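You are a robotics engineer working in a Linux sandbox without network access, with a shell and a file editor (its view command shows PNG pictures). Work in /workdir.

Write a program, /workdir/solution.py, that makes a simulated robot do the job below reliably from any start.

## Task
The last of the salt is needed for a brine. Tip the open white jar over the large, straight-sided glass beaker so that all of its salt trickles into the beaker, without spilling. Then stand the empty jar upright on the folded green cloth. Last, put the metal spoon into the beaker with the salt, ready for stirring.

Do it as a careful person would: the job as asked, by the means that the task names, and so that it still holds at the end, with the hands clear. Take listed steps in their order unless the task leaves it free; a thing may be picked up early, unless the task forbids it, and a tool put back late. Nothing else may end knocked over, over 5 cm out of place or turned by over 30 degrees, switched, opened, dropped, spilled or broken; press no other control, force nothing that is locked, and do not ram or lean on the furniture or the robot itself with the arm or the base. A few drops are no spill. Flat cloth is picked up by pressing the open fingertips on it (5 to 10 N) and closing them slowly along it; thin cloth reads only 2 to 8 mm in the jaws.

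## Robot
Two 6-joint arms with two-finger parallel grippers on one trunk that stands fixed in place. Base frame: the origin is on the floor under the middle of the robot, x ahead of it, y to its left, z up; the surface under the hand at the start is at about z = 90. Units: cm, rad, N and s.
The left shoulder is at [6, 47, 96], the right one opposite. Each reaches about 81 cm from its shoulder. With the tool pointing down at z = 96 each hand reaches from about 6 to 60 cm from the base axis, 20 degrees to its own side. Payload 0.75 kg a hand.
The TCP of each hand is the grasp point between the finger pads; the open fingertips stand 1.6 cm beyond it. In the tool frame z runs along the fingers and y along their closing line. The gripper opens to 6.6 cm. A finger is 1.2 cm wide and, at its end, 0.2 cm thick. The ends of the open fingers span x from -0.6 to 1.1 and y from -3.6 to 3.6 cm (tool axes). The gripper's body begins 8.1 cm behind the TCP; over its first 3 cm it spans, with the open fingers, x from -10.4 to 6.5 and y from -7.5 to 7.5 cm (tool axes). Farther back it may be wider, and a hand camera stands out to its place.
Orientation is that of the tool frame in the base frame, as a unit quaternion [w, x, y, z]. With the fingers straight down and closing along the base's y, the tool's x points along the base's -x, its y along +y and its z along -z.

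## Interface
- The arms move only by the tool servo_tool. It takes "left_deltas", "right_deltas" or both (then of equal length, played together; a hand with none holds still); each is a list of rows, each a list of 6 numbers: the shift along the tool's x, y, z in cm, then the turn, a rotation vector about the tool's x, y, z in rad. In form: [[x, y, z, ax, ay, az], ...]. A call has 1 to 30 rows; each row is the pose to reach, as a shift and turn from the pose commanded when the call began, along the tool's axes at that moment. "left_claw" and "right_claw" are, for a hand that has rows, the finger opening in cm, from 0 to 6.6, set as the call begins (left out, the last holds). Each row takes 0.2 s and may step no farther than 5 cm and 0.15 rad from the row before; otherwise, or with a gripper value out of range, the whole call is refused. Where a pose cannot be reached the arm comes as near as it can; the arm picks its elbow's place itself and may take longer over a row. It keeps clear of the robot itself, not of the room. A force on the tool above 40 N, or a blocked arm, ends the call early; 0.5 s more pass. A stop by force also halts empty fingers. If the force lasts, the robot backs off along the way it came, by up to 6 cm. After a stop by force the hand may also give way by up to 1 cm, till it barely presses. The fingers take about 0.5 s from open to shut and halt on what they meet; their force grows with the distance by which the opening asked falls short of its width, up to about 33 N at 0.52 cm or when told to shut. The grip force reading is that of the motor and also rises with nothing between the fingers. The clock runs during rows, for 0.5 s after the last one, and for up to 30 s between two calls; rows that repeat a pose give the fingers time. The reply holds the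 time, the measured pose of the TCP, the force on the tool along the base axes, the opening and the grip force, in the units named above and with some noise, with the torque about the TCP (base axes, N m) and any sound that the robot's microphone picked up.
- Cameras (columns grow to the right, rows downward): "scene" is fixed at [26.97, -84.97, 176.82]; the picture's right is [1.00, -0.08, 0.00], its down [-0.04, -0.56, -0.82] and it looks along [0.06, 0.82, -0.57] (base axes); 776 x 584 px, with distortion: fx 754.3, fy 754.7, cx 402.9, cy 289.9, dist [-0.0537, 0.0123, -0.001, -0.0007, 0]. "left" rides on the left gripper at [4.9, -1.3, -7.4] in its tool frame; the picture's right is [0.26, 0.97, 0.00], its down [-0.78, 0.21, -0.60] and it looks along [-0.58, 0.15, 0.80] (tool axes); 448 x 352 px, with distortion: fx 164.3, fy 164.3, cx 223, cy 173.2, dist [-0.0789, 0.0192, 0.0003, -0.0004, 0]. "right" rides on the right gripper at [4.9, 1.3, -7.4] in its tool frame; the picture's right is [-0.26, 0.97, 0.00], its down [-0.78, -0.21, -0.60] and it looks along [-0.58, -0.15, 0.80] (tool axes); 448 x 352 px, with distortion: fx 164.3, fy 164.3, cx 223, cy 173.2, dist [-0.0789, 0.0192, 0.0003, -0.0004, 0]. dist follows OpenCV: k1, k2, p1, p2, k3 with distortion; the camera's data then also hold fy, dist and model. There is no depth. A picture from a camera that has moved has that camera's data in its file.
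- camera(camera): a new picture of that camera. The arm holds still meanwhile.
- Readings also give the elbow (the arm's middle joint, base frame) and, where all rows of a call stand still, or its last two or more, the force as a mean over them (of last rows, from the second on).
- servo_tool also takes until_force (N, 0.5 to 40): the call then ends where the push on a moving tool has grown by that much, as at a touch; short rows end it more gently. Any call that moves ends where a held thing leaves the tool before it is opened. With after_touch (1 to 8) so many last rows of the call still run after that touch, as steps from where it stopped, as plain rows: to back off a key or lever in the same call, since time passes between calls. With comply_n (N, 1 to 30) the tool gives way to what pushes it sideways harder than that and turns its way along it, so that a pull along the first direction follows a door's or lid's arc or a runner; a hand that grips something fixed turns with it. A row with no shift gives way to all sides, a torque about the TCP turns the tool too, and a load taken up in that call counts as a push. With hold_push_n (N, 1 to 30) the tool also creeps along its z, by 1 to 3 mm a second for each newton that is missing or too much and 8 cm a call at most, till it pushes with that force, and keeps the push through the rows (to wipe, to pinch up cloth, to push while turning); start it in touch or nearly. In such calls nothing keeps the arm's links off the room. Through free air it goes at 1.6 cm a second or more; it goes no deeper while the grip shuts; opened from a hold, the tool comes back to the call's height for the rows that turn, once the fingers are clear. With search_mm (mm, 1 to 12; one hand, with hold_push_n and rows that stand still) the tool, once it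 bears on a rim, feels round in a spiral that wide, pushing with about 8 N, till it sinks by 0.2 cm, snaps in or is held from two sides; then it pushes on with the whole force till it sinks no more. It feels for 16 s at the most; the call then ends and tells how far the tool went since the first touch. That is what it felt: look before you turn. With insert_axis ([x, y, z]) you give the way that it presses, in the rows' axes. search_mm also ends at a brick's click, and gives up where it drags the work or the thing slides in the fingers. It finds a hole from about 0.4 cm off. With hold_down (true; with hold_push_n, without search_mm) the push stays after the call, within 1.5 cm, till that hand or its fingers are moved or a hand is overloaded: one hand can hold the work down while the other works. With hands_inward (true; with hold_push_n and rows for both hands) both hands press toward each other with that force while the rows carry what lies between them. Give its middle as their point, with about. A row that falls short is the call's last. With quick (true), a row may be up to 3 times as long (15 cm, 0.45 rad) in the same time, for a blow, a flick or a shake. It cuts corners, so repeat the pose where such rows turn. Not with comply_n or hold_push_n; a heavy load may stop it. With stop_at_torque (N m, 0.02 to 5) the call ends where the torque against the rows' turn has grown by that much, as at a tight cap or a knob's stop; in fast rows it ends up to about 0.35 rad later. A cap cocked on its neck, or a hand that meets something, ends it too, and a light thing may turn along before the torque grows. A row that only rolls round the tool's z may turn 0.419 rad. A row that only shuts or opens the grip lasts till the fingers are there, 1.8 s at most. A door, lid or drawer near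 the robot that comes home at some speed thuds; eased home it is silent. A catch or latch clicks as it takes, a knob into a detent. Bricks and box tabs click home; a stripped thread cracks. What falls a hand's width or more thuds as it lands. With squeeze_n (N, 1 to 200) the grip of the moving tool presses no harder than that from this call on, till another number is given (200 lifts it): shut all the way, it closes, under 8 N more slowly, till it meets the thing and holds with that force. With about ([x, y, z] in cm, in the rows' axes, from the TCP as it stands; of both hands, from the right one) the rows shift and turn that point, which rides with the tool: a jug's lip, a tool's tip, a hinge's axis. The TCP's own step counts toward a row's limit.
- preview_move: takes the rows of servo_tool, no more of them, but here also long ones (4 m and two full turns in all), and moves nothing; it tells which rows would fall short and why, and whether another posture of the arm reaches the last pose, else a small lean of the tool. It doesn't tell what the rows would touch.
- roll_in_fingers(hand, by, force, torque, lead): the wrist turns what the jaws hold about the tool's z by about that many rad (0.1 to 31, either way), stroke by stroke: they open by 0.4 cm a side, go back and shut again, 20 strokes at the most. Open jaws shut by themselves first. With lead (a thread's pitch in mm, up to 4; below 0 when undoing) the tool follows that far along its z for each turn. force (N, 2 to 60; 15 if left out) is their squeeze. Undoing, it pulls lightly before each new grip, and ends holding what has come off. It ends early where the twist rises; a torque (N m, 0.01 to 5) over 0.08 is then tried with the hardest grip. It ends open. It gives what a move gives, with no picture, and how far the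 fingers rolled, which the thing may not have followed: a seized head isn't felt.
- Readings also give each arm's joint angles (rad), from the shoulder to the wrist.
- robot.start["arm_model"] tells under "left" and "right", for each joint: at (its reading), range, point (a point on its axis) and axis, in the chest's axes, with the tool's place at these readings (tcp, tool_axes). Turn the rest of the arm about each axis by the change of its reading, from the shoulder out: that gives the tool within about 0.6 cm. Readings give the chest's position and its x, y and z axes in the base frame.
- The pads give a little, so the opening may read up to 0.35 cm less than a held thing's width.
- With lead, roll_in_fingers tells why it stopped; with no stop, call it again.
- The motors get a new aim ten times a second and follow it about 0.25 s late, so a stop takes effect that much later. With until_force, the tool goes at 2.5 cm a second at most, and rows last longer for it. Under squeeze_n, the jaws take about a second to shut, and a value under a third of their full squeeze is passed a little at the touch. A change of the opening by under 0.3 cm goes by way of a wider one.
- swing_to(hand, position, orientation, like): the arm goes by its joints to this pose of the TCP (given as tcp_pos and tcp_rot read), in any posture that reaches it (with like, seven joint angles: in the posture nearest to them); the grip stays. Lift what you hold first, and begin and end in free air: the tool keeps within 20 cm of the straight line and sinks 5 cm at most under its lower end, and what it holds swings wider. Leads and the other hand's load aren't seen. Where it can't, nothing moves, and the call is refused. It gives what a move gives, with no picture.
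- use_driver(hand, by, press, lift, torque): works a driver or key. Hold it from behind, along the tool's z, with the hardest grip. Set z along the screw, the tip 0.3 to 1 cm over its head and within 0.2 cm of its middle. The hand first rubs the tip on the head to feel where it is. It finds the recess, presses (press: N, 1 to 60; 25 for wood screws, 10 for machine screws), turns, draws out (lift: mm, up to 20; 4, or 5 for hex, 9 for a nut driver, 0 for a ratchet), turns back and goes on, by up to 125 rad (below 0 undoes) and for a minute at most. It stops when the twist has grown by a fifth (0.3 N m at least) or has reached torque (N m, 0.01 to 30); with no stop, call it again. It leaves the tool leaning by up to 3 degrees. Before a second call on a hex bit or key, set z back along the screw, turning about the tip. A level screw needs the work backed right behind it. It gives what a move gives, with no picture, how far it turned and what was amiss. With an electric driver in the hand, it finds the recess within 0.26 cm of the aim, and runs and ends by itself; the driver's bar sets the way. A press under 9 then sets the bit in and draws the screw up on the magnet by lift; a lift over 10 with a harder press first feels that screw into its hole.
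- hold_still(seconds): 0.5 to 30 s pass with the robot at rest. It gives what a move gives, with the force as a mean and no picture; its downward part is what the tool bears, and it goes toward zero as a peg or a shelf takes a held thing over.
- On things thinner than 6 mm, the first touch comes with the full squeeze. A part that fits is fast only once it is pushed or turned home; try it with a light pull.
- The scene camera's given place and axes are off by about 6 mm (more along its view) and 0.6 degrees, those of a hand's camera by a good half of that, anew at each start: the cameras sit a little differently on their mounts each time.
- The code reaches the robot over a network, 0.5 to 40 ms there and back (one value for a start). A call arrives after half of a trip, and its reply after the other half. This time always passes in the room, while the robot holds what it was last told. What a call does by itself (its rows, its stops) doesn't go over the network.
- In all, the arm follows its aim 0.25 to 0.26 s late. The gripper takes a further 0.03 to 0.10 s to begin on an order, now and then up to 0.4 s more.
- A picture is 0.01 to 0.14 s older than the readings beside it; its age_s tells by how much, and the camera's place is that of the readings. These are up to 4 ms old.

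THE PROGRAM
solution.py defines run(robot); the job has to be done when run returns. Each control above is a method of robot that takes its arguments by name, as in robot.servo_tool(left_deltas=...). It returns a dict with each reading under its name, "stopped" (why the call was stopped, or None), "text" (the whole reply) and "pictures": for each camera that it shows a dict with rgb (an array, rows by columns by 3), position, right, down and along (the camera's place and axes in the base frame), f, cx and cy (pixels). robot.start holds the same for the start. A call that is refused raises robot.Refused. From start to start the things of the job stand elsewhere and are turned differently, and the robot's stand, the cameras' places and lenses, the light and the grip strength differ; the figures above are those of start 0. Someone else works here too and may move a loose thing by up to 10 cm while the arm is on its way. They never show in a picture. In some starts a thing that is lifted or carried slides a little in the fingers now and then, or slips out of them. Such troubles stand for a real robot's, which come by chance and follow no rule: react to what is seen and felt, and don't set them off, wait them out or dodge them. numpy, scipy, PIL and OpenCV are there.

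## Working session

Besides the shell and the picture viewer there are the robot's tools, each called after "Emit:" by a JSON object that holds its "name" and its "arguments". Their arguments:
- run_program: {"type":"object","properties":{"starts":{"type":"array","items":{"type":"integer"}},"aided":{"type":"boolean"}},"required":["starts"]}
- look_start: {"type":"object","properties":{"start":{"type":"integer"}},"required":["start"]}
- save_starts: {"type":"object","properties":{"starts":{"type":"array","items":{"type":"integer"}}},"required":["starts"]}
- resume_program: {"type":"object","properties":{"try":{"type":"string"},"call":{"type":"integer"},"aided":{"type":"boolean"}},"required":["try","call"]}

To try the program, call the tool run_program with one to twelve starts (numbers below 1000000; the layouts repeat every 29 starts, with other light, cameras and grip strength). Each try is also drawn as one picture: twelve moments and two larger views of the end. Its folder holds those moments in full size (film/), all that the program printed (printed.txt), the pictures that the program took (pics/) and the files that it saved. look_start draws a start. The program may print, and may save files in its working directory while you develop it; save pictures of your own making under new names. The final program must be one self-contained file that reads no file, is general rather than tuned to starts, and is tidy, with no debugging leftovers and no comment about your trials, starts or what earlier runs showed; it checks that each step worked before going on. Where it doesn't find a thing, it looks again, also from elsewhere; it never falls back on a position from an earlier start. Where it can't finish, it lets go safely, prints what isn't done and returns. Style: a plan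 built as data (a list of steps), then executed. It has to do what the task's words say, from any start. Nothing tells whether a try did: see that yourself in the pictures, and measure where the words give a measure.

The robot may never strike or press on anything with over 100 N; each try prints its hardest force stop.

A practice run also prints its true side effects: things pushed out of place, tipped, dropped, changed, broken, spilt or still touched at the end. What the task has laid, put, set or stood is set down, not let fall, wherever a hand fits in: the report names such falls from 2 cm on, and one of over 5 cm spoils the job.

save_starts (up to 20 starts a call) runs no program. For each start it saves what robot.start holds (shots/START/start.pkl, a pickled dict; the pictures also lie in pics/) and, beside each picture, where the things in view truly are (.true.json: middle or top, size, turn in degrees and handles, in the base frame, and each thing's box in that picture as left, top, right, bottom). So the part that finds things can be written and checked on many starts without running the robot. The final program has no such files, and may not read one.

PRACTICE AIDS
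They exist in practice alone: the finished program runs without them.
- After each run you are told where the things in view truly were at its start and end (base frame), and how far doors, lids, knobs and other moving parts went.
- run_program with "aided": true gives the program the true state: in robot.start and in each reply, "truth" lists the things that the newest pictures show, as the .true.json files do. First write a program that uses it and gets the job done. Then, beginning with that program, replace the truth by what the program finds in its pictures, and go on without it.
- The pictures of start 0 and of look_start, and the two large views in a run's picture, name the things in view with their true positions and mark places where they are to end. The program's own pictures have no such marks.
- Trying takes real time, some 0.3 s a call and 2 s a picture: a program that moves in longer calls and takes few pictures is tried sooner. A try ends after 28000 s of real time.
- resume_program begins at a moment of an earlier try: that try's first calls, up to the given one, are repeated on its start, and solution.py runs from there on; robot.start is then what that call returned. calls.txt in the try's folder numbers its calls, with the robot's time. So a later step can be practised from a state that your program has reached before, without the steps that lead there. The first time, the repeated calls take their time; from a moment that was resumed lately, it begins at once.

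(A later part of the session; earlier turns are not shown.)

```bash
cd /workdir && cat src/7_job.py
```

```text
# ---------------------------------------------------------------- the job

# Where the left hand looks first: target, yaw and pitch in degrees, distance.
SURVEY = [((42, 28, 92), -5, 70, 36), ((44, 2, 94), -35, 55, 40), ((45, -10, 96), -95, 48, 42)]
# Further ways to look at a place: change of yaw and pitch in degrees, distance.
SECOND_LOOKS = [(0, 60, 24), (45, 75, 26), (-45, 50, 22)]
SEARCH_LOOKS = [(spot, 0, 70, 30) for spot in [(40, -12), (40, 8), (54, -6), (36, -24), (56, 18), (42, 36)]]
OPENINGS = {"jar": OPEN, "spoon": SPOON_OPENING}
GRIP_WIDTHS = {"jar": (5.4, 6.45), "spoon": (0.09, 0.87)}
# The pour halts for a look between these stages: first and last of TILTS, turn per row.
POUR_STAGES = [(0, 5, 0.1), (5, 10, 0.04), (10, 15, 0.03)]
REGRIP_COST = 12
GRAINY = 2.2
PLAIN_HANDLE, FAINT_HANDLE = 0.48, 0.3


class Job:
    def __init__(self, robot):
        self.link = Link(robot)
        self.arms = self.left, self.right = Arm(self.link, "left"), Arm(self.link, "right")
        self.bench = Bench(self.link, {arm.side: arm for arm in self.arms})
        (_, self.jar, self.beaker, self.spoon), self.cloth = self.bench.things, self.bench.cloth
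        self.tipped = self.dipped = False
        self.busy, self.attempts = None, np.zeros((2, len(GRIP_COSTS)))

    def other(self, arm):
        return self.right if arm is self.left else self.left

    def nearest_free_arm(self, place):
        return min(self.arms, key=lambda arm: (len(arm.load), length(place - SHOULDER[arm.side])))

    def fixtures(self, arm, *without):
        """The obstacles for a hand that works down at the bench while the other one keeps away."""
        return self.bench.obstacles(arm, BENCH - 4, [self.other(arm), *without])

    # ---- looking

    def watch(self, arm, target, pitch, far, aside=0.0, keep_off=()):
        """Bring a hand's camera to where it sees the target; tells whether it could."""
        target = np.array(target, float)
        there = [thing for thing in self.bench.things if thing.standing and length(level(thing.origin - target)) < 2]
        poses = viewpoints(target, bearing(target - SHOULDER[arm.side]) + aside * DEG, pitch * DEG, far,
                           self.bench.obstacles(arm, 0, there, known_only=True), self.link.robot.start["pictures"]["scene"]["position"])
        obstacles = self.bench.obstacles(arm)
        try:
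            arm.begin(*poses, obstacles + list(keep_off), obstacles)
        except NoRoute:
            return False
        return True

    def look_until(self, settled, looks, wanted=(), doubt=0.8):
        """Look from here, then in each of the given ways, until a question is settled; tells whether it is."""
        def look():
            self.bench.look(wanted=wanted, doubt=doubt)
            return bool(settled())

        def move(place, aside, pitch, far):
            target = at_height(place, BENCH + 3)
            return self.watch(self.nearest_free_arm(target), target, pitch, far, aside)

        return look() or any(move(*way) and look() for way in looks)

    def find(self, thing, doubt=0.8):
        if not (thing.found or self.look_until(lambda: thing.found, search(thing), [thing], doubt)):
            raise Trouble(f"the {thing.name} is nowhere to be seen")

    def make_way(self, arm, postures, aside=0):
        """Have the other hand keep an eye on the beaker, clear of this arm's postures to come."""
        keep_off = [tube(self.beaker.origin + 25 * UP, -99, 15), *itertools.chain(*map(arm.as_obstacles, postures))]
        any(self.watch(self.other(arm), self.beaker.origin - 4 * UP, 42, far, aside, keep_off) for far in (30, 50))

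    def check_over_beaker(self, thing, planned, postures):
        """Inspect a held thing, and see, if need be from elsewhere, that the beaker stands where it is expected."""
        self.inspect(thing)
        for aside in (50, -50):
            if not self.beaker.found:
                self.make_way(thing.holder, postures, aside)
                self.inspect(thing)
        if not self.beaker.found or length(self.beaker.origin - planned) > 1.5:
            raise Trouble(f"the beaker isn't seen under the {thing.name}")

    def survey(self):
        bench, wanted = self.bench, [self.bench.balance, self.jar, self.beaker]
        views = [] if any(thing.standing for thing in wanted) else bench.views
        for target, yaw, pitch, far in SURVEY:
            if self.watch(self.left, target, pitch, far, yaw - bearing(target - SHOULDER["left"]) / DEG):
                views.append(bench.snap("left"))
        bench.look([], wanted, 1.5, views)
        for thing in wanted:
            if not thing.standing:
                self.find(thing, 1.5)
        self.watch(self.left, self.jar.origin - 2 * UP, 55, 20)
        self.watch(self.right, self.beaker.origin - 5 * UP, 65, 28, 30)
        bench.look(["left", "right"], doubt=1.5)
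        self.find(self.beaker)
        if self.cloth.origin is None:
            self.find(self.cloth)

    def knows_bench(self):
        return all(thing.standing for thing in self.bench.things[:3]) and self.cloth.origin is not None

    # ---- holding

    def grip(self, arm, thing, origin, lift):
        """Shut the jaws on a thing that is between them, lift it and see how it sits."""
        arm.set_jaws(0)
        if not GRIP_WIDTHS[thing.name][0] < arm.width < GRIP_WIDTHS[thing.name][1]:
            raise Trouble(f"the jaws shut to {arm.width} cm, which doesn't fit the {thing.name}")
        tcp, axes = arm.pose
        thing.holder, thing.mark, thing.fallen = arm, None, False
        thing.in_tool = thing.as_taken = (origin - tcp) @ axes * [1, 0, 1], axes.T @ thing.frame
        arm.load = load_balls(thing.kind, *thing.in_tool)
        arm.glide(tcp + lift * UP)
        self.inspect(thing)

    def inspect(self, thing):
        """Make sure that a thing is still in the fingers, and see how it sits and where the beaker is."""
        if slipped(thing):
            raise Trouble(f"the {thing.name} has slipped out of the fingers")
        self.bench.look(wanted=[self.beaker])

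    def lose_hold(self, thing):
        tcp, axes = thing.holder.pose
        origin, frame = tcp + axes @ thing.in_tool[0], axes @ thing.in_tool[1]
        thing.height = thing.kind.height + CLOTH_HEIGHT * (length(level(origin - self.cloth.origin)) < CLOTH_HALF)
        thing.origin, thing.frame = at_height(origin, thing.height), turn(2, bearing(frame[:, 0]))
        thing.holder.load = np.zeros((0, 4))
        thing.holder, thing.seen = None, []
        self.dipped = thing is self.spoon and length(level(origin - self.beaker.origin)) < RIM_RADIUS

    def release(self, thing):
        self.lose_hold(thing)
        self.back_off()

    def back_off(self):
        """Open the hand that is at work, its fingertips off the bench, and draw it away."""
        arm, thing = self.busy
        (tcp, axes), obstacles = arm.pose, self.bench.obstacles(arm, BENCH - 4, [thing])
        if tcp[2] < BENCH + 3:
            arm.glide(tcp + (0.15 + OPENINGS[thing.name] / 2 * abs(axes[2, 1])) * UP)
        arm.set_jaws(OPENINGS[thing.name])
        self.busy = None
        with contextlib.suppress(NoRoute):
            arm.withdraw(3, 0.3, obstacles)
            arm.withdraw(4.5, 2.5, obstacles)
        if thing is self.spoon and arm.room(arm.q, obstacles, hand_balls(OPEN)) > 2 * LEAST_ROOM:
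            arm.set_jaws(OPEN)

    def free_places(self, thing, step, turns, ends):
        """Places on the bench with room for a held thing, which reaches to these ends, and what each costs."""
        choice = grid(*(np.arange(low, high, step) for low, high in WORK_AREA), np.arange(turns) * 2 * np.pi / turns)
        origins, frames = at_height(choice, BENCH), turn(2, choice[:, 2])
        taken = self.bench.footprints([*self.bench.things, *self.bench.patches])
        room = np.min([leeway(origins + end * frames[..., 0], taken) for end in ends], 0) - thing.kind.radius
        cost = 0.15 * length(level(origins - thing.origin)) + np.maximum(5 - room, 0)
        return origins[room > 2.5], frames[room > 2.5], cost[room > 2.5]

    # ---- the jar

    def set_downs(self, spot):
        return from_all_sides(self.jar.holder, spot, partial(standing, spot, self.jar.in_tool),
                              [(0, 3)] + APPROACH[::-1])

    def best_pour(self, arm, in_tool):
        """The cost of the best way for an arm to pour, its style, the hand's heading and the joint path."""
        rim, aside = self.beaker.origin, np.arange(-90, 91, 5) * DEG
        yaws = bearing(rim - SHOULDER[arm.side]) + aside
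        best = np.inf, None, None, []
        for style in grid([1, -1], np.array([30, 20, 10, 0]) * DEG, [0, 0.6, 1.2]):
            cost = 25 * (30 * DEG - style[1]) + 10 * style[2]
            if cost < best[0]:
                poses = turned_about(rim, yaws, *pouring(in_tool, *style))
                way = arm.best(*poses, cost + 2 * np.abs(aside), self.fixtures(arm, self.beaker, self.jar))
                if way.cost < best[0]:
                    best = way.cost, style, yaws[way.number], way.path
        return best

    def take_jar_to_pour(self):
        """The arm on the cloth's side pours, unless the other one can do it much better."""
        def cost(arm):
            return self.best_pour(arm, JAR_IN_TOOL)[0] + REGRIP_COST * (arm is not self.cloth_side())
        self.hold_jar(min(self.arms, key=cost))

    def take_jar_to_stand(self):
        self.hold_jar(self.cloth_side())

    def cloth_side(self):
        return self.left if self.cloth.origin[1] > -5 else self.right

    def hold_jar(self, arm):
        """Get the jar firmly into this hand, by way of the bench if it is held otherwise or out of reach."""
        jar = self.jar
        if jar.holder:
            self.inspect(jar)
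        else:
            self.find(jar)
            way = arm.best(*neck_grips(arm, jar.origin, jar.frame)[1], self.fixtures(arm, jar))
            self.pick_up_jar(arm if len(way.path) else self.other(arm))
        if jar.holder is not arm or not held_firmly(jar):
            self.put_jar_aside(arm)
            self.find(jar)
            self.pick_up_jar(arm)

    def pick_up_jar(self, arm):
        jar, top = self.jar, self.jar.origin
        yaws, poses = neck_grips(arm, top, jar.frame)
        self.make_way(arm, arm.best(*poses, self.fixtures(arm, jar)).path)
        if arm.width < OPEN - 0.1:
            arm.set_jaws(OPEN)
        yaw = yaws[arm.begin(*poses, self.bench.obstacles(arm, BENCH - 1, [jar]), self.bench.obstacles(arm))]
        top = self.jar_before_hand(arm, top, ("scene", "left", "right"))
        self.busy = arm, jar
        for stage, slack in zip(APPROACH[1:], [(0.25, 0.1, 0.5), (0.2, 0.25, 0.3)]):
            for _ in range(5):
                arm.settle(arm.glide(*neck_grip(top, jar.frame, yaw, *stage)), 0.13)
                top = self.jar_before_hand(arm, top, [arm.side])
                tcp, axes = neck_grip(top, jar.frame, yaw, *stage)
                if np.all(np.abs((tcp - arm.pose[0]) @ axes) < slack):
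                    break
            else:
                raise Trouble("the fingers don't line up with the jar's neck")
        if jar.frame[2, 2] < 0.5 and not self.tipped:
            print("The jar has fallen over with its salt in it; some may be spilt.")
        self.grip(arm, jar, top, 3.5)

    def jar_before_hand(self, arm, expected, cameras):
        """The jar's top as the hand that is to take it sees it."""
        jar, beaker = self.jar, self.beaker.origin
        self.bench.look(cameras, [jar])
        jar.seen = [seen for seen in jar.seen if seen.view.camera == arm.side]
        if not jar.seen or length(jar.seen[0].origin - expected) > 2:
            raise Trouble("the jar is no longer where it was")
        if length(self.beaker.origin - beaker) > 2:
            raise Trouble("the beaker is no longer where it was")
        return jar.seen[0].origin

    def pour(self):
        arm, jar, beaker = self.jar.holder, self.jar, self.beaker
        self.find(beaker)
        planned = beaker.origin
        _, style, yaw, path = self.best_pour(arm, jar.in_tool)
        if not len(path):
            raise Trouble("the arm has no clear way to tip the jar over the beaker")
        if arm.room(path, self.other(arm).as_obstacles()).min() < AMPLE_ROOM:
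            self.make_way(arm, path[::5])
        arm.travel(path[:1], self.bench.obstacles(arm), jar.in_tool[1][:, 2])
        self.check_over_beaker(jar, planned, path[::5])
        way_back = []
        try:
            for first, last, turn_pace in POUR_STAGES:
                if first:
                    self.inspect(jar)
                if not held_firmly(jar):
                    raise Trouble("the jar has slid in the fingers")
                if length(beaker.origin - planned) > 1.5:
                    raise Trouble("the beaker is no longer under the jar")
                poses = turned_about(beaker.origin, yaw, *pouring(jar.in_tool, *style))
                path = arm.joint_path(*poses)[first:last + 1]
                arm.settle(path[0], 0.5)
                arm.follow(path[1:], 1.5, turn_pace)
                way_back = [*path[::-1], *way_back]
            self.link.call("hold_still", seconds=3)
            self.tipped = True
        finally:
            if way_back and not slipped(jar):
                arm.follow(way_back, 1.5)

    def salt_is_in_beaker(self):
        def heap_shows():
            floor = at_height(self.beaker.origin, BENCH + 1.5)
            return self.beaker.found and any((speckle(view, floor, 2) or 0) > GRAINY for view in self.bench.views)
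        return self.tipped and self.look_until(heap_shows, around(self.beaker), [self.beaker])

    def set_jar_down(self, spot, under=None):
        """Stand the held jar on a spot of the bench, or of what is to lie under it."""
        arm, jar, bench = self.jar.holder, self.jar, self.bench
        yaws, poses = self.set_downs(spot)
        path = arm.best(*poses, self.fixtures(arm)).path
        if len(path) and arm.room(path, self.other(arm).as_obstacles()).min() < AMPLE_ROOM:
            self.make_way(arm, path)
        yaw = yaws[arm.begin(*poses, bench.obstacles(arm, BENCH - 4), bench.obstacles(arm),
                             None if self.tipped else jar.in_tool[1][:, 2])]
        beaker = self.beaker.origin
        self.inspect(jar)
        if length(self.beaker.origin - beaker) > 2 or under and length(under.origin - spot) > 3.2:
            raise Trouble("the beaker or the cloth is no longer where it was")
        arm.touch_down(*standing(spot, jar.in_tool, yaw))
        self.release(jar)

    def put_jar_aside(self, taker):
        """Stand the jar on the nearest free place from which the taker can pick it up."""
        if not self.spoon.standing:
            with contextlib.suppress(Trouble):
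                self.find(self.spoon)
        arm, best = self.jar.holder, (np.inf, None)
        spots, _, costs = self.free_places(self.jar, 3, 1, [0])
        for k in np.argsort(costs):
            if costs[k] < best[0] - 6:
                taking = neck_grips(taker, spots[k] + JAR_HEIGHT * UP, np.eye(3))[1]
                cost = (costs[k] + arm.best(*self.set_downs(spots[k])[1], self.fixtures(arm)).cost
                        + taker.best(*taking, self.fixtures(taker)).cost)
                best = (cost, spots[k]) if cost < best[0] else best
        if best[1] is None:
            raise Trouble("there is no free place for the jar")
        self.set_jar_down(best[1])

    def stand_jar(self):
        """The laden arm may hide the cloth, or be the only one to get near it: then it goes to where it was seen."""
        with contextlib.suppress(Trouble):
            self.find(self.cloth)
        arm, shifts = self.jar.holder, grid([0, -1.5, 1.5], [0, -1.5, 1.5], [0])
        shift = min(shifts, key=lambda shift: 3 * length(shift) + arm.best(
            *self.set_downs(self.cloth.origin + shift)[1], self.fixtures(arm)).cost)
        self.set_jar_down(self.cloth.origin + shift, self.cloth)

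    def jar_is_on_cloth(self):
        if self.jar.holder or self.jar.fallen:
            return False
        self.find(self.jar)
        self.find(self.cloth)
        return length(level(self.jar.origin - self.cloth.origin)) < CLOTH_HALF - JAR_RADIUS + 0.5

    def jar_is_empty(self):
        """Look into the standing jar from above. Where no camera gets there, its time upside down has to do."""
        if not self.jar_is_on_cloth():
            return False
        arm, jar = self.cloth_side(), self.jar
        try:
            arm.begin(*overlooks(jar.origin), self.bench.obstacles(arm), self.bench.obstacles(arm))
        except NoRoute:
            print("The jar stands too far off for a look into it.")
            return True
        self.bench.look([arm.side], [jar])
        view = self.bench.views[0]
        view.sight[:] = 300
        graininess = speckle(view, jar.seen[0].origin, 1.6) if jar.found else None
        if graininess is None:
            raise Trouble("the inside of the jar can't be seen")
        return graininess < GRAINY

    # ---- the spoon

    def dips(self, in_tool):
        """Runs of tool poses that lower a spoon, held so, into the beaker, and what each costs."""
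        origins, frames, cost = spoon_dips(self.beaker.origin)
        return *tool_for(origins, frames, in_tool), cost

    def best_dip(self, arm, in_tool):
        return arm.best(*self.dips(in_tool), self.fixtures(arm), laden_hand(SPOON, in_tool))

    def grip_costs(self):
        """For each arm, what each grip on the spoon costs, with the way into the beaker and earlier attempts."""
        dips = np.minimum([[self.best_dip(arm, spoon_grip(number)).cost for number in range(len(DIP_GRIPS))]
                           for arm in self.arms], 3 * REGRIP_COST)
        others = np.full((2, len(OTHER_GRIPS)), dips.min() + REGRIP_COST + 2)
        return GRIP_COSTS + np.c_[dips, others] + 3 * self.attempts

    def take_spoon(self):
        """Get the spoon into a hand that can put it in. If it lies badly for that, it is first laid down anew."""
        spoon = self.spoon
        if spoon.holder:
            self.inspect(spoon)
        else:
            self.pick_up_spoon()
        if not len(self.best_dip(spoon.holder, spoon.in_tool).path):
            self.lay_spoon_down()
            self.pick_up_spoon()

    def pick_up_spoon(self):
        spoon, hand = self.spoon, hand_balls(SPOON_OPENING)
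        self.find(spoon)
        ways = [arm.best(*lying(spoon.origin, spoon.frame, SPOON_GRIPS), costs, self.fixtures(arm), hand)
                for arm, costs in zip(self.arms, self.grip_costs())]
        side = np.argmin([way.cost for way in ways])
        arm, way = self.arms[side], ways[side]
        if not len(way.path):
            raise Trouble("no arm can take the spoon as it lies")
        in_tool = spoon_grip(way.number)
        self.make_way(arm, [*way.path, *self.best_dip(arm, in_tool).path[::4]])
        arm.set_jaws(SPOON_OPENING)
        arm.travel(way.path[:1], self.bench.obstacles(arm))
        planned, beaker = spoon.origin, self.beaker.origin
        self.bench.look(wanted=[spoon])
        if not spoon.found or length(spoon.origin - planned) > 1.5 or length(self.beaker.origin - beaker) > 1.5:
            raise Trouble("the spoon or the beaker is no longer where it was")
        self.busy = arm, spoon
        tcp, axes = tool_for(spoon.origin, spoon.frame, in_tool)
        arm.touch_down(tcp, axes, 0.33)
        touching = at_height(tcp, arm.pose[0][2] - 0.1)
        arm.glide(touching, axes, 0.5, press=True)
        self.bench.look(["scene", arm.side], [spoon])
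        if length(tool_for(spoon.origin, spoon.frame, in_tool)[0] - tcp) > 1.2:
            raise Trouble("the spoon is no longer between the fingers")
        self.attempts[side] += (GRIP_CHOICES == GRIP_CHOICES[way.number]).mean(1) ** 2
        arm.set_jaws(1.6)
        arm.glide(touching - abs(axes[2, 1]) * UP, axes, 0.5, press=True)
        self.grip(arm, spoon, spoon.origin, 4)

    def lay_spoon_down(self):
        """Lay the held spoon on a free place, turned so that it can be taken well."""
        arm, spoon, hand = self.spoon.holder, self.spoon, hand_balls(SPOON_OPENING)
        origins, frames, cost = self.free_places(spoon, 5, 12, [-SPOON_HALF, 0, SPOON_HALF])
        retaking = np.full(len(cost), 5.0 * REGRIP_COST)
        for taker, prices in zip(self.arms, self.grip_costs()):
            for number in np.argsort(prices[:len(DIP_GRIPS)])[:4]:
                poses = lying(origins, frames, spoon_grip(number))
                for way in taker.rate(*poses, np.full(len(cost), prices[number]), self.fixtures(taker), hand):
                    retaking[way.number] = min(retaking[way.number], way.cost)
        poses = *lying(origins, frames, spoon.as_taken), cost + retaking
        self.make_way(arm, arm.best(*poses, self.fixtures(arm), hand).path)
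        number = arm.begin(*poses, self.bench.obstacles(arm, BENCH - 4), self.bench.obstacles(arm), balls=hand)
        self.inspect(spoon)
        arm.touch_down(*tool_for(origins[number], frames[number], spoon.as_taken))
        self.release(spoon)

    def dip_spoon(self):
        arm, spoon, beaker, bench = self.spoon.holder, self.spoon, self.beaker, self.bench
        self.find(beaker)
        number = arm.begin(*self.dips(spoon.in_tool), bench.obstacles(arm, BENCH - 4), bench.obstacles(arm),
                           balls=laden_hand(SPOON, spoon.in_tool))
        self.check_over_beaker(spoon, beaker.origin, [arm.q])
        tcp, axes, _ = self.dips(spoon.in_tool)
        path = arm.joint_path(tcp[number], axes[number])
        if (length(tcp[number, 0] - arm.pose[0]) > 2.5 or np.abs(path[0] - arm.q).max() > 0.4
                or arm.room(path, bench.obstacles(arm, BENCH - 4), laden_hand(SPOON, spoon.in_tool)).min() < LEAST_ROOM / 2):
            raise Trouble("the spoon has shifted in the fingers")
        arm.follow(path[0])
        arm.settle(path[0], 0.25)
        arm.follow(path[1:], 0.9)
        self.inspect(spoon)
        bowl = spoon.origin + spoon.frame @ SPOON_BOWL[-1] - beaker.origin
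        if length(level(bowl)) > RIM_RADIUS + 0.5 or bowl[2] > -BEAKER_HEIGHT / 2:
            arm.follow(path[::-1], 0.9)
            raise Trouble("the spoon's bowl has not gone into the beaker")
        self.release(spoon)
        self.watch(arm, beaker.origin - 3 * UP, 50, 24, (bearing(axes[number, 0, :, 2]) - arm.q[0]) / DEG)

    def spoon_is_in_beaker(self):
        """Steel can mirror itself out of sight, so a faint handle counts if the spoon is nowhere on the bench."""
        def handle_shows():
            plainness.append(leaning_handle(self.bench.views, self.beaker.origin))
            return plainness[-1] > PLAIN_HANDLE

        plainness = []
        if not self.dipped or self.spoon.holder:
            return False
        if self.look_until(handle_shows, around(self.beaker), [self.beaker]):
            return True
        self.look_until(lambda: handle_shows() or self.spoon.found, search(self.spoon), [self.spoon])
        return max(plainness) > (PLAIN_HANDLE if self.spoon.found else FAINT_HANDLE)

    # ---- ending

    def clear_hands(self):
        for arm in self.arms:
            self.watch(arm, self.beaker.origin, 55, 36, keep_off=[tube(self.jar.origin + 12 * UP, -99, 14)])

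    def hands_are_clear(self):
        things = [tube(thing.origin + 4 * UP, -99, 6) for thing in (self.jar, self.beaker) if thing.origin is not None]
        return len(things) < 2 or all(arm.room(arm.q, things) > 6 for arm in self.arms)

    def recover(self):
        """Get into a state from which a step can begin anew."""
        self.cloth.forget()
        for thing in self.bench.things:
            if thing.holder and slipped(thing):
                self.lose_hold(thing)
            if thing is self.jar and thing.as_taken and not (thing.holder or thing.found):
                thing.fallen = True
            thing.seen = []
        if self.busy and not len(self.busy[0].load):
            with contextlib.suppress(Trouble):
                self.back_off()
            self.busy = None

    def carry_out(self, step):
        """Run a step's actions until its check holds; tells whether it does in the end."""
        for tries_left in range(step.tries, -1, -1):
            try:
                if step.check(self):
                    return True
                for action in step.actions if tries_left else ():
                    action(self)
            except Trouble as trouble:
                print(f"To {step.goal}: {trouble}.")
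                self.recover()
        return False

    def let_go(self):
        self.bench.searched_out = True
        if self.jar.holder:
            self.put_jar_aside(self.jar.holder)
        if self.spoon.holder:
            self.lay_spoon_down()

    def hands_are_empty(self):
        return not (self.jar.holder or self.spoon.holder)


def around(thing):
    return ((thing.origin, *look) for look in SECOND_LOOKS)


def search(thing):
    """Looks about a thing's last place, then all over the bench and about each place where it seems to be."""
    if thing.origin is not None:
        yield from around(thing)
    for look in SEARCH_LOOKS:
        thing.forget()
        yield look
        if thing.seen:
            yield from around(thing)


def slipped(thing):
    return thing.holder.width < GRIP_WIDTHS[thing.name][0]


def held_firmly(jar):
    """Whether the fingertips still reach the middle of the neck, under the rim, with the jar not swung far."""
    top, frame = jar.in_tool[0], facing_frame(jar.in_tool[1][:, 2])
    depth, _, height = (FINGERTIP - top) @ frame
    return depth > 0.05 and height < -0.1 and abs(frame[2, 2] + np.sin(GRIP_PITCH)) < 0.3


Step = namedtuple("Step", "goal actions check tries")
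PLAN = [
    Step("find the things on the bench", [Job.survey], Job.knows_bench, 2),
    Step("pour the salt into the beaker", [Job.take_jar_to_pour, Job.pour], Job.salt_is_in_beaker, 8),
    Step("stand the jar on the cloth", [Job.take_jar_to_stand, Job.stand_jar], Job.jar_is_on_cloth, 6),
    Step("leave no salt in the jar", [Job.take_jar_to_pour, Job.pour, Job.take_jar_to_stand, Job.stand_jar],
         Job.jar_is_empty, 3),
    Step("put the spoon into the beaker", [Job.take_spoon, Job.dip_spoon], Job.spoon_is_in_beaker, 8),
    Step("take the hands away", [Job.clear_hands], Job.hands_are_clear, 2),
]
GIVE_UP = [Step("set down what is held", [Job.let_go], Job.hands_are_empty, 3), PLAN[-1]]


def run(robot):
    job = Job(robot)
    for number, step in enumerate(PLAN):
        if not job.carry_out(step):
            undone = PLAN[number:-1] + [last for last in GIVE_UP if not job.carry_out(last)]
            print("Not done: " + "; ".join(left.goal for left in undone or [step]) + ".")
            return
    print("Done: the salt and the spoon are in the beaker, and the jar stands on the cloth.")
```

```bash
cd /workdir && cat src/5_things.py
```

```text
# ---------------------------------------------------------------- finding things

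JAR_SKIN = [(3.1, 0), (3.2, 0.8), (3.35, 1.5), (3.55, 2.3), (4, 3.1), (4, 4.3), (4, 5.6), (4, 7), (3.9, 8.3)]


def rests(*families):
    """Ways to rest on the bench as (heading, lean, rise of the origin), from the step of headings, lean and rises."""
    return np.vstack([grid(np.arange(0, 360, step), [lean], rises) for step, lean, rises in families]) * [DEG, DEG, 1]


# vagueness: error of the outline; good: quality that proves a fit; faint: quality that bears out a known place;
# step: of the search; detail: pixels needed per cm.
Kind = namedtuple("Kind", "name shape height radius vagueness good faint step detail rests area",
                  defaults=[rests((360, 0, 0)), WORK_AREA])
BALANCE = Kind("balance", balance_outline, BENCH, 10, 0.4, 0.45, 0.45, 1.0, 1.5, area=((32, 68), (-58, -12)))
JAR = Kind("jar", jar_outline, BENCH + JAR_HEIGHT, JAR_RADIUS, 0.08, 0.55, 0.55, 0.6, 2.5)
BEAKER = Kind("beaker", beaker_outline, BENCH + BEAKER_HEIGHT, BEAKER_RADIUS, 0.15, 0.45, 0.42, 0.6, 2.5)
SPOON = Kind("spoon", spoon_outline, BENCH, 0.5, 0.25, 0.43, 0.4, 0.75, 3.3, rests((7.5, 0, 0)))
FALLEN_JAR = JAR._replace(step=0.9, rests=rests((360, 0, [0, 2]), (45, 12, 0.6), (30, 25, 0.9), (20, 76, -2.3),
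                                                (15, 90, [-4.3, -2.3]), (20, 104, -5.2)))
# Rounds of the search for how a held thing sits: slide, swing, price of a change, say of the other cameras.
SEATING = {"jar": [(1.5, 0.45, 0.02, 0.5), (0.4, 0.08, 0.02, 0), (0.12, 0.03, 0.02, 0)],
           "spoon": [(1.5, 0.45, 0.07, 1), (0.4, 0.08, 0.07, 1)]}


def drum(top, frame, circles, count=16):
    """Points on circles (radius, depth under the top) round the z axis of a frame."""
    around = heading(np.arange(count) * 2 * np.pi / count)
    return top + np.vstack([radius * around - depth * UP for radius, depth in circles]) @ frame.T


def weight(fits):
    """How much several views together speak for a thing being where they were fitted."""
    return sum(max(seen.quality - 0.27, -0.1) * seen.share for seen in fits)


def gleams(spoon):
    """Whether a fitted spoon's bowl has the strong light and shade of polished steel."""
    bowl = drum(SPOON_BOWL[3] * [1, 0, 1], np.diag([1.5, 1, 1]), grid([0.3, 0.6, 0.9, 1.2], [0]), 12)
    points, view = spoon.origin + bowl @ spoon.frame.T, spoon.view
    shown = view.sees(points)
    return shown.mean() > 0.6 and np.std(sample(view.grey, view.project(points[shown]))) > 0.13


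class Thing:
    """Something that is known by its outline: where it is, who holds it, how it was last seen."""

    def __init__(self, kind):
        self.kind, self.name, self.height = kind, kind.name, kind.height
        self.origin, self.frame, self.mark = None, np.eye(3), None
        self.holder = self.in_tool = self.as_taken = None
        self.seen, self.seen_from, self.fallen = [], [], False

    @property
    def standing(self):
        return self.mark is not None

    @property
    def found(self):
        """Whether the last look showed it. Glass and steel must have shown at this place from two sides."""
        if not self.seen or self.name in ("balance", "jar"):
            return bool(self.seen)
        return np.inner(self.seen_from, self.seen_from).min() < np.cos(25 * DEG)

    def forget(self):
        self.mark, self.height, self.frame, self.seen = None, self.kind.height, np.eye(3), []

    def fused(self, fits):
        """The place on which several fits agree best. Unless the thing has fallen, its height is known."""
        weights = [np.linalg.inv(3 * seen.covariance + 0.03 * np.eye(3)) for seen in fits]
        weights.append(np.diag(1e4 * UP * (self.kind is not FALLEN_JAR)))
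        places = [seen.origin for seen in fits] + [self.height * UP]
        return np.linalg.solve(sum(weights), sum(w @ place for w, place in zip(weights, places)))

    def fits(self, views, origin, frame, doubt):
        spin, sway, _ = np.where(self.kind.rests.any(0), 0.1, 0.007)
        spread = np.array([1, 1, 1, sway, sway, spin])
        fits = [fit_near(view, self.kind.shape, origin, frame, doubt, spread) for view in views
                if length(origin - view.position) < view.focal / self.kind.detail
                and view.trace(self.kind.shape(origin, frame, view.position))[3].mean() > 0.25]
        return [seen for seen in fits if seen.share > 0.3]

    def proven_by(self, fits, need=None):
        need = need or self.kind.good
        return any(seen.quality > need + max(0.8 - seen.share, 0) / 2 and seen.share > 0.5 for seen in fits)

    def newly_proven_by(self, fits):
        """A new place needs more: a slanting view of the beaker; a near view of the spoon, or two, and its gleam."""
        telling = fits
        if self.kind is BEAKER:
            telling = [seen for seen in fits if 0.2 < unit(seen.view.position - seen.origin)[2] < 0.88]
        if self.kind is SPOON:
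            twice = sum(self.proven_by([seen]) for seen in fits) > 1
            telling = [seen for seen in fits if twice or length(seen.origin - seen.view.position) < 38]
            telling *= any(map(gleams, fits))
        return self.proven_by(telling) and weight(fits) > 0.28

    def likely_places(self, views, area, doubt, others):
        """The few poses in an area at which the views together show most of the outline."""
        yaw, lean, rise = self.kind.rests.T
        step, frames, lifts = self.kind.step, turn(2, yaw) @ turn(1, lean), np.outer(rise, UP)
        xs, ys = (np.arange(low, high, step) for low, high in area)
        origins = at_height(grid(xs, ys), self.height)
        free = leeway(at_height(origins, BENCH), others) > self.kind.radius - 0.7
        total = np.zeros((len(frames), len(origins)))
        for view in views:
            score = np.zeros_like(total)
            in_sight = maximum_filter(view.sees(origins).reshape(len(xs), -1), int(8 / step)).ravel()
            tried = np.flatnonzero(in_sight & free & (length(origins - view.position) < view.focal / self.kind.detail))
            parts = (len(tried) + 1999) // 2000
            for k, some in itertools.product(range(len(frames)), (tried[part::parts] for part in range(parts))):
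                points, tangents, kinds, shown = self.kind.shape(origins[some] + lifts[k], frames[k], view.position)
                sparse = Outline(points[..., ::2, :], tangents[..., ::2, :], kinds[::2], shown[..., ::2])
                support, share = likeness(view, sparse, step / 3)
                score[k, some] = support - 0.15 * share
            wide = 1 + 2 * int(0.6 * doubt / step)
            total += 0.2 * score + maximum_filter(score.reshape(-1, len(xs), len(ys)), (1, wide, wide)).reshape(total.shape)
        places = []
        while len(places) < 4 and total.max() > 0.05:
            k, i = np.unravel_index(total.argmax(), total.shape)
            places.append((origins[i] + lifts[k], frames[k]))
            total[np.ix_(np.tensordot(frames, frames[k]) > 2.8, length(origins - origins[i]) < 2.5)] = 0
        return places

    def rivals(self, views, area, doubt, others):
        """Fits at the likeliest free places of an area."""
        found = [self.fits(views, *place, doubt) for place in self.likely_places(views, area, doubt, others)]
        return [fits for fits in found
                if fits and leeway(at_height(self.fused(fits), BENCH), others) > self.kind.radius - 1.2]

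    def locate(self, views, doubt, wanted, others):
        """Fits of the thing: at its old place, unless something nearby looks more like it, or where it is now."""
        fits = self.fits(views, self.origin, self.frame, doubt) if self.standing else []
        plain = any(seen.quality > self.kind.good + 0.17 and seen.share > 0.7 for seen in fits)
        areas, need = [], self.kind.good
        if self.origin is not None and not plain and (wanted or any(seen.share > 0.5 for seen in fits)):
            areas.append(self.origin[:2, None] + [-13, 13])
            need = self.kind.faint
        for area in areas + [self.kind.area] * (wanted and not self.standing):
            better = [rival for rival in self.rivals(views, area, doubt, others) if weight(rival) > weight(fits) + 0.06]
            proven = list(filter(self.newly_proven_by, better))
            if proven:
                fits, need = max(proven, key=weight), self.kind.good
                break
            if fits and any(length(self.fused(rival) - self.origin) > 1.5 for rival in better):
                fits = []
        return [seen for seen in fits if seen.quality > need - 0.03] if self.proven_by(fits, need) else []


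class Patch:
    """Something flat that is known by its colour."""

    def __init__(self, name, channel, radius, height):
        self.name, self.channel, self.radius, self.height = name, channel, radius, height
        self.origin, self.seen = None, False

    @property
    def found(self):
        return self.seen

    def forget(self):
        self.seen = False

    def locate(self, views):
        """Most of it has to show to give it a new place; a part is enough to bear out the old one."""
        xs, ys = (np.arange(low - 8, high + 8, 0.5) for low, high in WORK_AREA)
        points = at_height(grid(xs, ys), BENCH + 0.4 * self.height)
        say = np.array([view.sees(points) * np.maximum(unit(view.position - points)[:, 2] - 0.25, 0) ** 2
                        for view in views])
        tinted = np.array([sample(view.tint(self.channel), view.project(points)) > 0.2 for view in views])
        votes = (say * (2.0 * tinted - 1)).sum(0) / (say.sum(0) + 1e-6)
        disc = cv2.getStructuringElement(cv2.MORPH_ELLIPSE, (int(4 * self.radius) + 1,) * 2)
        cover, shown = (cv2.filter2D(layer.reshape(len(xs), -1), -1, disc / disc.sum(), borderType=cv2.BORDER_CONSTANT)
                        .ravel() for layer in (votes, np.maximum(votes, 0)))
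        stays = self.origin is not None and shown[length(points - self.origin).argmin()] > max(shown.max() - 0.1, 0.3)
        self.seen = stays or cover.max() > 0.4
        if cover.max() > (0.6 if stays else 0.4):
            self.origin = at_height(points[cover > cover.max() - 0.05].mean(0), BENCH + self.height)


def leeway(points, obstacles):
    return np.min([np.full(points.shape[:-1], 99.0)] + [distance(points) for distance in obstacles], 0)


def speckle(view, middle, radius):
    """How grainy a level disc looks, as salt does, in units of the picture's own noise; None if it is hidden."""
    points = drum(middle, np.eye(3), grid(np.linspace(0.3, 1, 6) * radius, [0]), 24)
    shown = view.sees(points)
    if shown.mean() < 0.6 or length(middle - view.position) > view.focal / 3.8:
        return None
    detail = np.abs(view.grey - blurred(view.grey, 1.5))
    return np.median(sample(detail, view.project(points[shown]))) / (np.median(detail) + 0.004)


def leaning_handle(views, rim):
    """How plainly the views together show a spoon's handle that rises from the salt and leans on the rim (up to 1)."""
    side, across_floor, foot, flip = grid(np.arange(0, 360, 4) * DEG, np.arange(-60, 61, 10) * DEG,
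                                          [1.6, 2.4, 3.1], [0, np.pi]).T
    tips = rim + (0.6 - BEAKER_HEIGHT) * UP - foot[:, None] * heading(side + across_floor)
    down = unit(tips - rim - (BEAKER_RADIUS - 0.2) * heading(side))
    frames = turn(2, bearing(down)) @ turn(1, -np.arcsin(down[:, 2])) @ turn(0, flip) @ turn(1, 0.06)
    bars = tips[:, None] + (handle_line(np.linspace(-6.7, 2, 14)) - SPOON_BOWL[-1]) @ transposed(frames)
    support, share = 0, 0.7
    for view in views:
        pixels = view.project(bars)
        per_cm = view.focal / length(view.position - rim) * across(pixels[:, -1:] - pixels[:, :1])
        off_salt = length(np.cross(unit(bars - view.position), at_height(rim, BENCH + 1.6) - view.position))
        shown = view.sees(bars) & (off_salt > BEAKER_RADIUS)
        left, middle, right = (np.array([sample(view.grey, pixels + (off + error) * per_cm) for error in (-0.2, 0, 0.2)])
                               for off in (-0.65, 0, 0.65))
        ridge = np.abs(middle - (left + right) / 2) - np.abs(left - right) / 2
        support, share = support + (np.clip(ridge / 0.1, 0, 1) * shown).mean(-1).max(0), share + shown.mean(-1)
    return np.max(support / share)


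def handle_line(along):
    return np.c_[along, 0 * along, np.interp(along, *SPOON_HANDLE.T[::2])]


class Bench:
    """What the robot knows of the bench. Every look brings all of it up to date."""

    def __init__(self, link, arms):
        self.link, self.arms, self.searched_out = link, arms, False
        self.things = self.balance, self.jar, self.beaker, self.spoon = list(map(Thing, (BALANCE, JAR, BEAKER, SPOON)))
        self.patches = self.cloth, self.lid = Patch("cloth", 1, 9, CLOTH_HEIGHT), Patch("lid", 0, 3, LID_HEIGHT)
        views = {camera: View(camera, picture) for camera, picture in link.reply["pictures"].items()}
        self.calibration = Calibration(arms, views)
        self.views = [self.take_in(view) for view in views.values()]

    def snap(self, camera):
        return self.take_in(View(camera, self.link.picture(camera)))

    def take_in(self, view):
        self.calibration.register(view)
        for side, arm in self.arms.items():
            if side == view.camera:
                tcp, axes = arm.pose
                for part, sign in itertools.product((BLADE_TIP + BLADE_ROOT, KNUCKLE), (1, -1)):
                    view.hide_behind(tcp + finger(part, arm.width, sign) @ axes.T, 0)
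            else:
                view.hide_behind_balls(*body_balls(side, arm.q, hand_balls(arm.width)))
        if not any(thing.holder and thing.holder.side == view.camera for thing in self.things):
            self.calibration.add_lines(view)
        return view

    def look(self, cameras=("scene", "left", "right"), wanted=(), doubt=0.8, earlier=()):
        """Take pictures and place the things in them; doubt is how far off the calibration may still be."""
        views = self.views = list(earlier) + [self.snap(camera) for camera in cameras]
        self.calibration.adjust(views, rough=doubt > 1)
        for thing in self.things:
            thing.seen = []
            if thing.holder:
                self.place_held(thing)
            elif thing.fallen:
                self.place_fallen_jar(doubt, thing in wanted)
            elif thing in wanted or thing.standing and (thing is not self.balance or doubt > 1):
                self.place_standing(thing, doubt, thing in wanted)
            self.hide_behind(thing)
            if thing is self.jar:
                self.place_patches()
        self.calibration.adjust(views, rough=doubt > 1)
        for thing in self.things:
            if thing.standing:
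                thing.origin = at_height(self.calibration.values[thing.mark:], thing.height)

    def place_standing(self, thing, doubt, wanted):
        others = self.footprints(self.things[:self.things.index(thing)] + [self.cloth] * (thing is self.spoon))
        thing.seen = thing.locate(self.views, doubt, wanted, others)
        if thing.seen:
            origin = thing.fused(thing.seen)
            if not thing.standing or length(origin - thing.origin) > 1.5 * doubt:
                thing.origin, thing.mark, thing.seen_from = origin, self.calibration.new_mark(origin), []
            if thing is self.spoon:
                thing.frame = turn(2, bearing(sum(seen.frame[:, 0] * weight([seen]) for seen in thing.seen)))
            for seen in thing.seen:
                self.calibration.add_sighting(thing.mark, thing.height, thing.kind.vagueness, seen)
                thing.seen_from.append(unit(seen.view.position - origin))

    def place_fallen_jar(self, doubt, wanted):
        """A jar that has got away may stand, lean on something or lie on its side."""
        jar, fallen = self.jar, Thing(FALLEN_JAR)
        fallen.origin, fallen.frame, fallen.mark = jar.origin, jar.frame, jar.mark
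        jar.seen = fallen.locate(self.views, doubt, wanted, self.footprints([self.balance]))
        if jar.seen:
            axis = min(jar.seen, key=lambda seen: np.trace(seen.covariance)).frame[:, 2]
            jar.origin, jar.frame = fallen.fused(jar.seen), rotation(unit(np.cross(UP, axis)) * np.arccos(axis[2]))
            jar.mark, jar.height = self.calibration.new_mark(jar.origin), jar.origin[2]

    def place_patches(self):
        for patch in self.patches:
            patch.locate(self.views)
        for view in self.views:
            view.hide_colours()

    def place_held(self, thing):
        """See how a held thing sits now: it may have slid, swung about the fingertips or rolled between them."""
        arm = thing.holder
        if any(view.camera == arm.side for view in self.views):
            rolled = arm.width < FLAT_HANDLE and abs(thing.in_tool[1][1, 1]) > 0.7
            guesses = rolled_flat(*thing.in_tool) if rolled else [thing.in_tool]
            thing.in_tool = max((self.seat(thing, guess) for guess in guesses), key=lambda seat: seat[0])[1]
        tcp, axes = arm.pose
        thing.origin, thing.frame = tcp + axes @ thing.in_tool[0], axes @ thing.in_tool[1]
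        arm.load = load_balls(thing.kind, *thing.in_tool)

    def seat(self, thing, guess):
        """How well the views bear out a held thing's best pose near a guess, and that pose in the tool."""
        (tcp, axes), (origin, frame) = thing.holder.pose, guess
        slides = np.eye(3)[::2] if thing is self.jar else 2 * frame.T[:1]
        for shift, swing, price, others_say in SEATING[thing.name]:
            moves = grid(*[np.linspace(-shift, shift, 9)] * len(slides), np.linspace(-swing, swing, 15))
            swings = turn(1, moves[:, -1])
            origins, frames = FINGERTIP + moves[:, :-1] @ slides + swings @ (origin - FINGERTIP), swings @ frame
            score, proven = -price * np.hypot(length(moves), 4 * moves[:, -1]), np.zeros(len(moves), bool)
            for view in self.views:
                own = view.camera == thing.holder.side
                if own or others_say:
                    outline = thing.kind.shape(tcp + origins @ axes.T, axes @ frames, view.position)
                    edges = outline._replace(shown=outline.shown & (outline.kinds != BLANK))
                    support, share = likeness(view, edges, shift / 10 if own else 0.3)
                    score += (support - 0.15 * share) * (1 if own else others_say)
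                    proven |= support > (thing.kind.good - 0.1) * np.maximum(share, 0.35)
            best = score.argmax()
            origin, frame = origins[best], frames[best]
        return score[best], (origin, frame) if proven[best] else guess

    def hide_behind(self, thing):
        for view in self.views:
            if thing is self.balance and thing.standing:
                for low, high in BALANCE_BOXES[:-1]:
                    view.hide_behind(thing.origin + grid(*zip(low, high)))
            if thing is self.jar and (thing.standing or thing.holder):
                view.hide_behind(drum(thing.origin, thing.frame, JAR_SKIN[::4], 10))

    def footprints(self, things):
        """What those of the things that are on the bench take up of it. The bench ends in front of the balance."""
        found = []
        for thing in things:
            if thing in self.patches:
                found += [tube(thing.origin, -99, 1.25 * thing.radius)] if thing.origin is not None else []
            elif thing.standing and thing is self.balance:
                low, high = thing.origin + BALANCE_BOXES.min((0, 1)), thing.origin + BALANCE_BOXES.max((0, 1))
                found += [box(level(low), high), box((0, -99, 0), (low[0] - 1, 99, 200))]
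            elif thing.standing and thing is self.spoon:
                found.append(rod(*(thing.origin + end * thing.frame[:, 0] for end in (-6, 6)), 1.5))
            elif thing.standing:
                found.append(tube(thing.origin, -99, thing.kind.radius))
        return found

    def obstacles(self, arm, floor=BENCH + CLOTH_HEIGHT, without=(), known_only=False):
        """All that an arm has to keep off, with wherever things not yet found may be. The floor covers flat ones."""
        found = [ground(floor), box((-60, 60, 102), (150, 90, 250)), box((62, -90, 138), (150, 90, 250))]
        known_only |= self.searched_out
        for other in self.arms.values():
            if other is not arm and other not in without:
                found += other.as_obstacles()
        if self.balance.standing:
            found += [box(*(self.balance.origin + corners)) for corners in BALANCE_BOXES]
        elif not known_only:
            found.append(box((30, -90, 0), (150, -10, 130)))
        for thing, inner, outer in ((self.jar, -9, JAR_RADIUS), (self.beaker, BEAKER_RADIUS - 0.2, RIM_RADIUS + 0.3)):
            if thing.standing and thing not in without:
                core = thing.origin - np.outer([2, 6], thing.frame[:, 2])
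                found.append(rod(*core, outer + 0.6) if thing.fallen else tube(thing.origin, inner, outer))
            elif not (thing.standing or thing.holder or known_only):
                found.append(box((24, -90, 0), (150, 90, thing.height)))
        return found


def rolled_flat(origin, frame):
    """The two poses in the tool of a spoon whose handle has rolled from its edges onto its flat."""
    ends = origin + handle_line((FINGERTIP - origin) @ frame[:, 0] + np.array([-0.5, 0.5])) @ frame.T
    rolls = rotation(np.outer([np.pi / 2, -np.pi / 2], unit(ends[1] - ends[0])))
    return [(ends[0] + roll @ (origin - ends[0]), roll @ frame) for roll in rolls]


def load_balls(kind, origin, frame):
    """Balls that stand for a held jar or spoon."""
    if kind is JAR:
        return as_balls(drum(origin, frame, JAR_SKIN))
    edge = np.vstack([SPOON_HANDLE, SPOON_BOWL])
    return as_balls(origin + np.vstack([edge, edge * [1, -1, 1], [(4.8, 0, 0)]]) @ frame.T)
```

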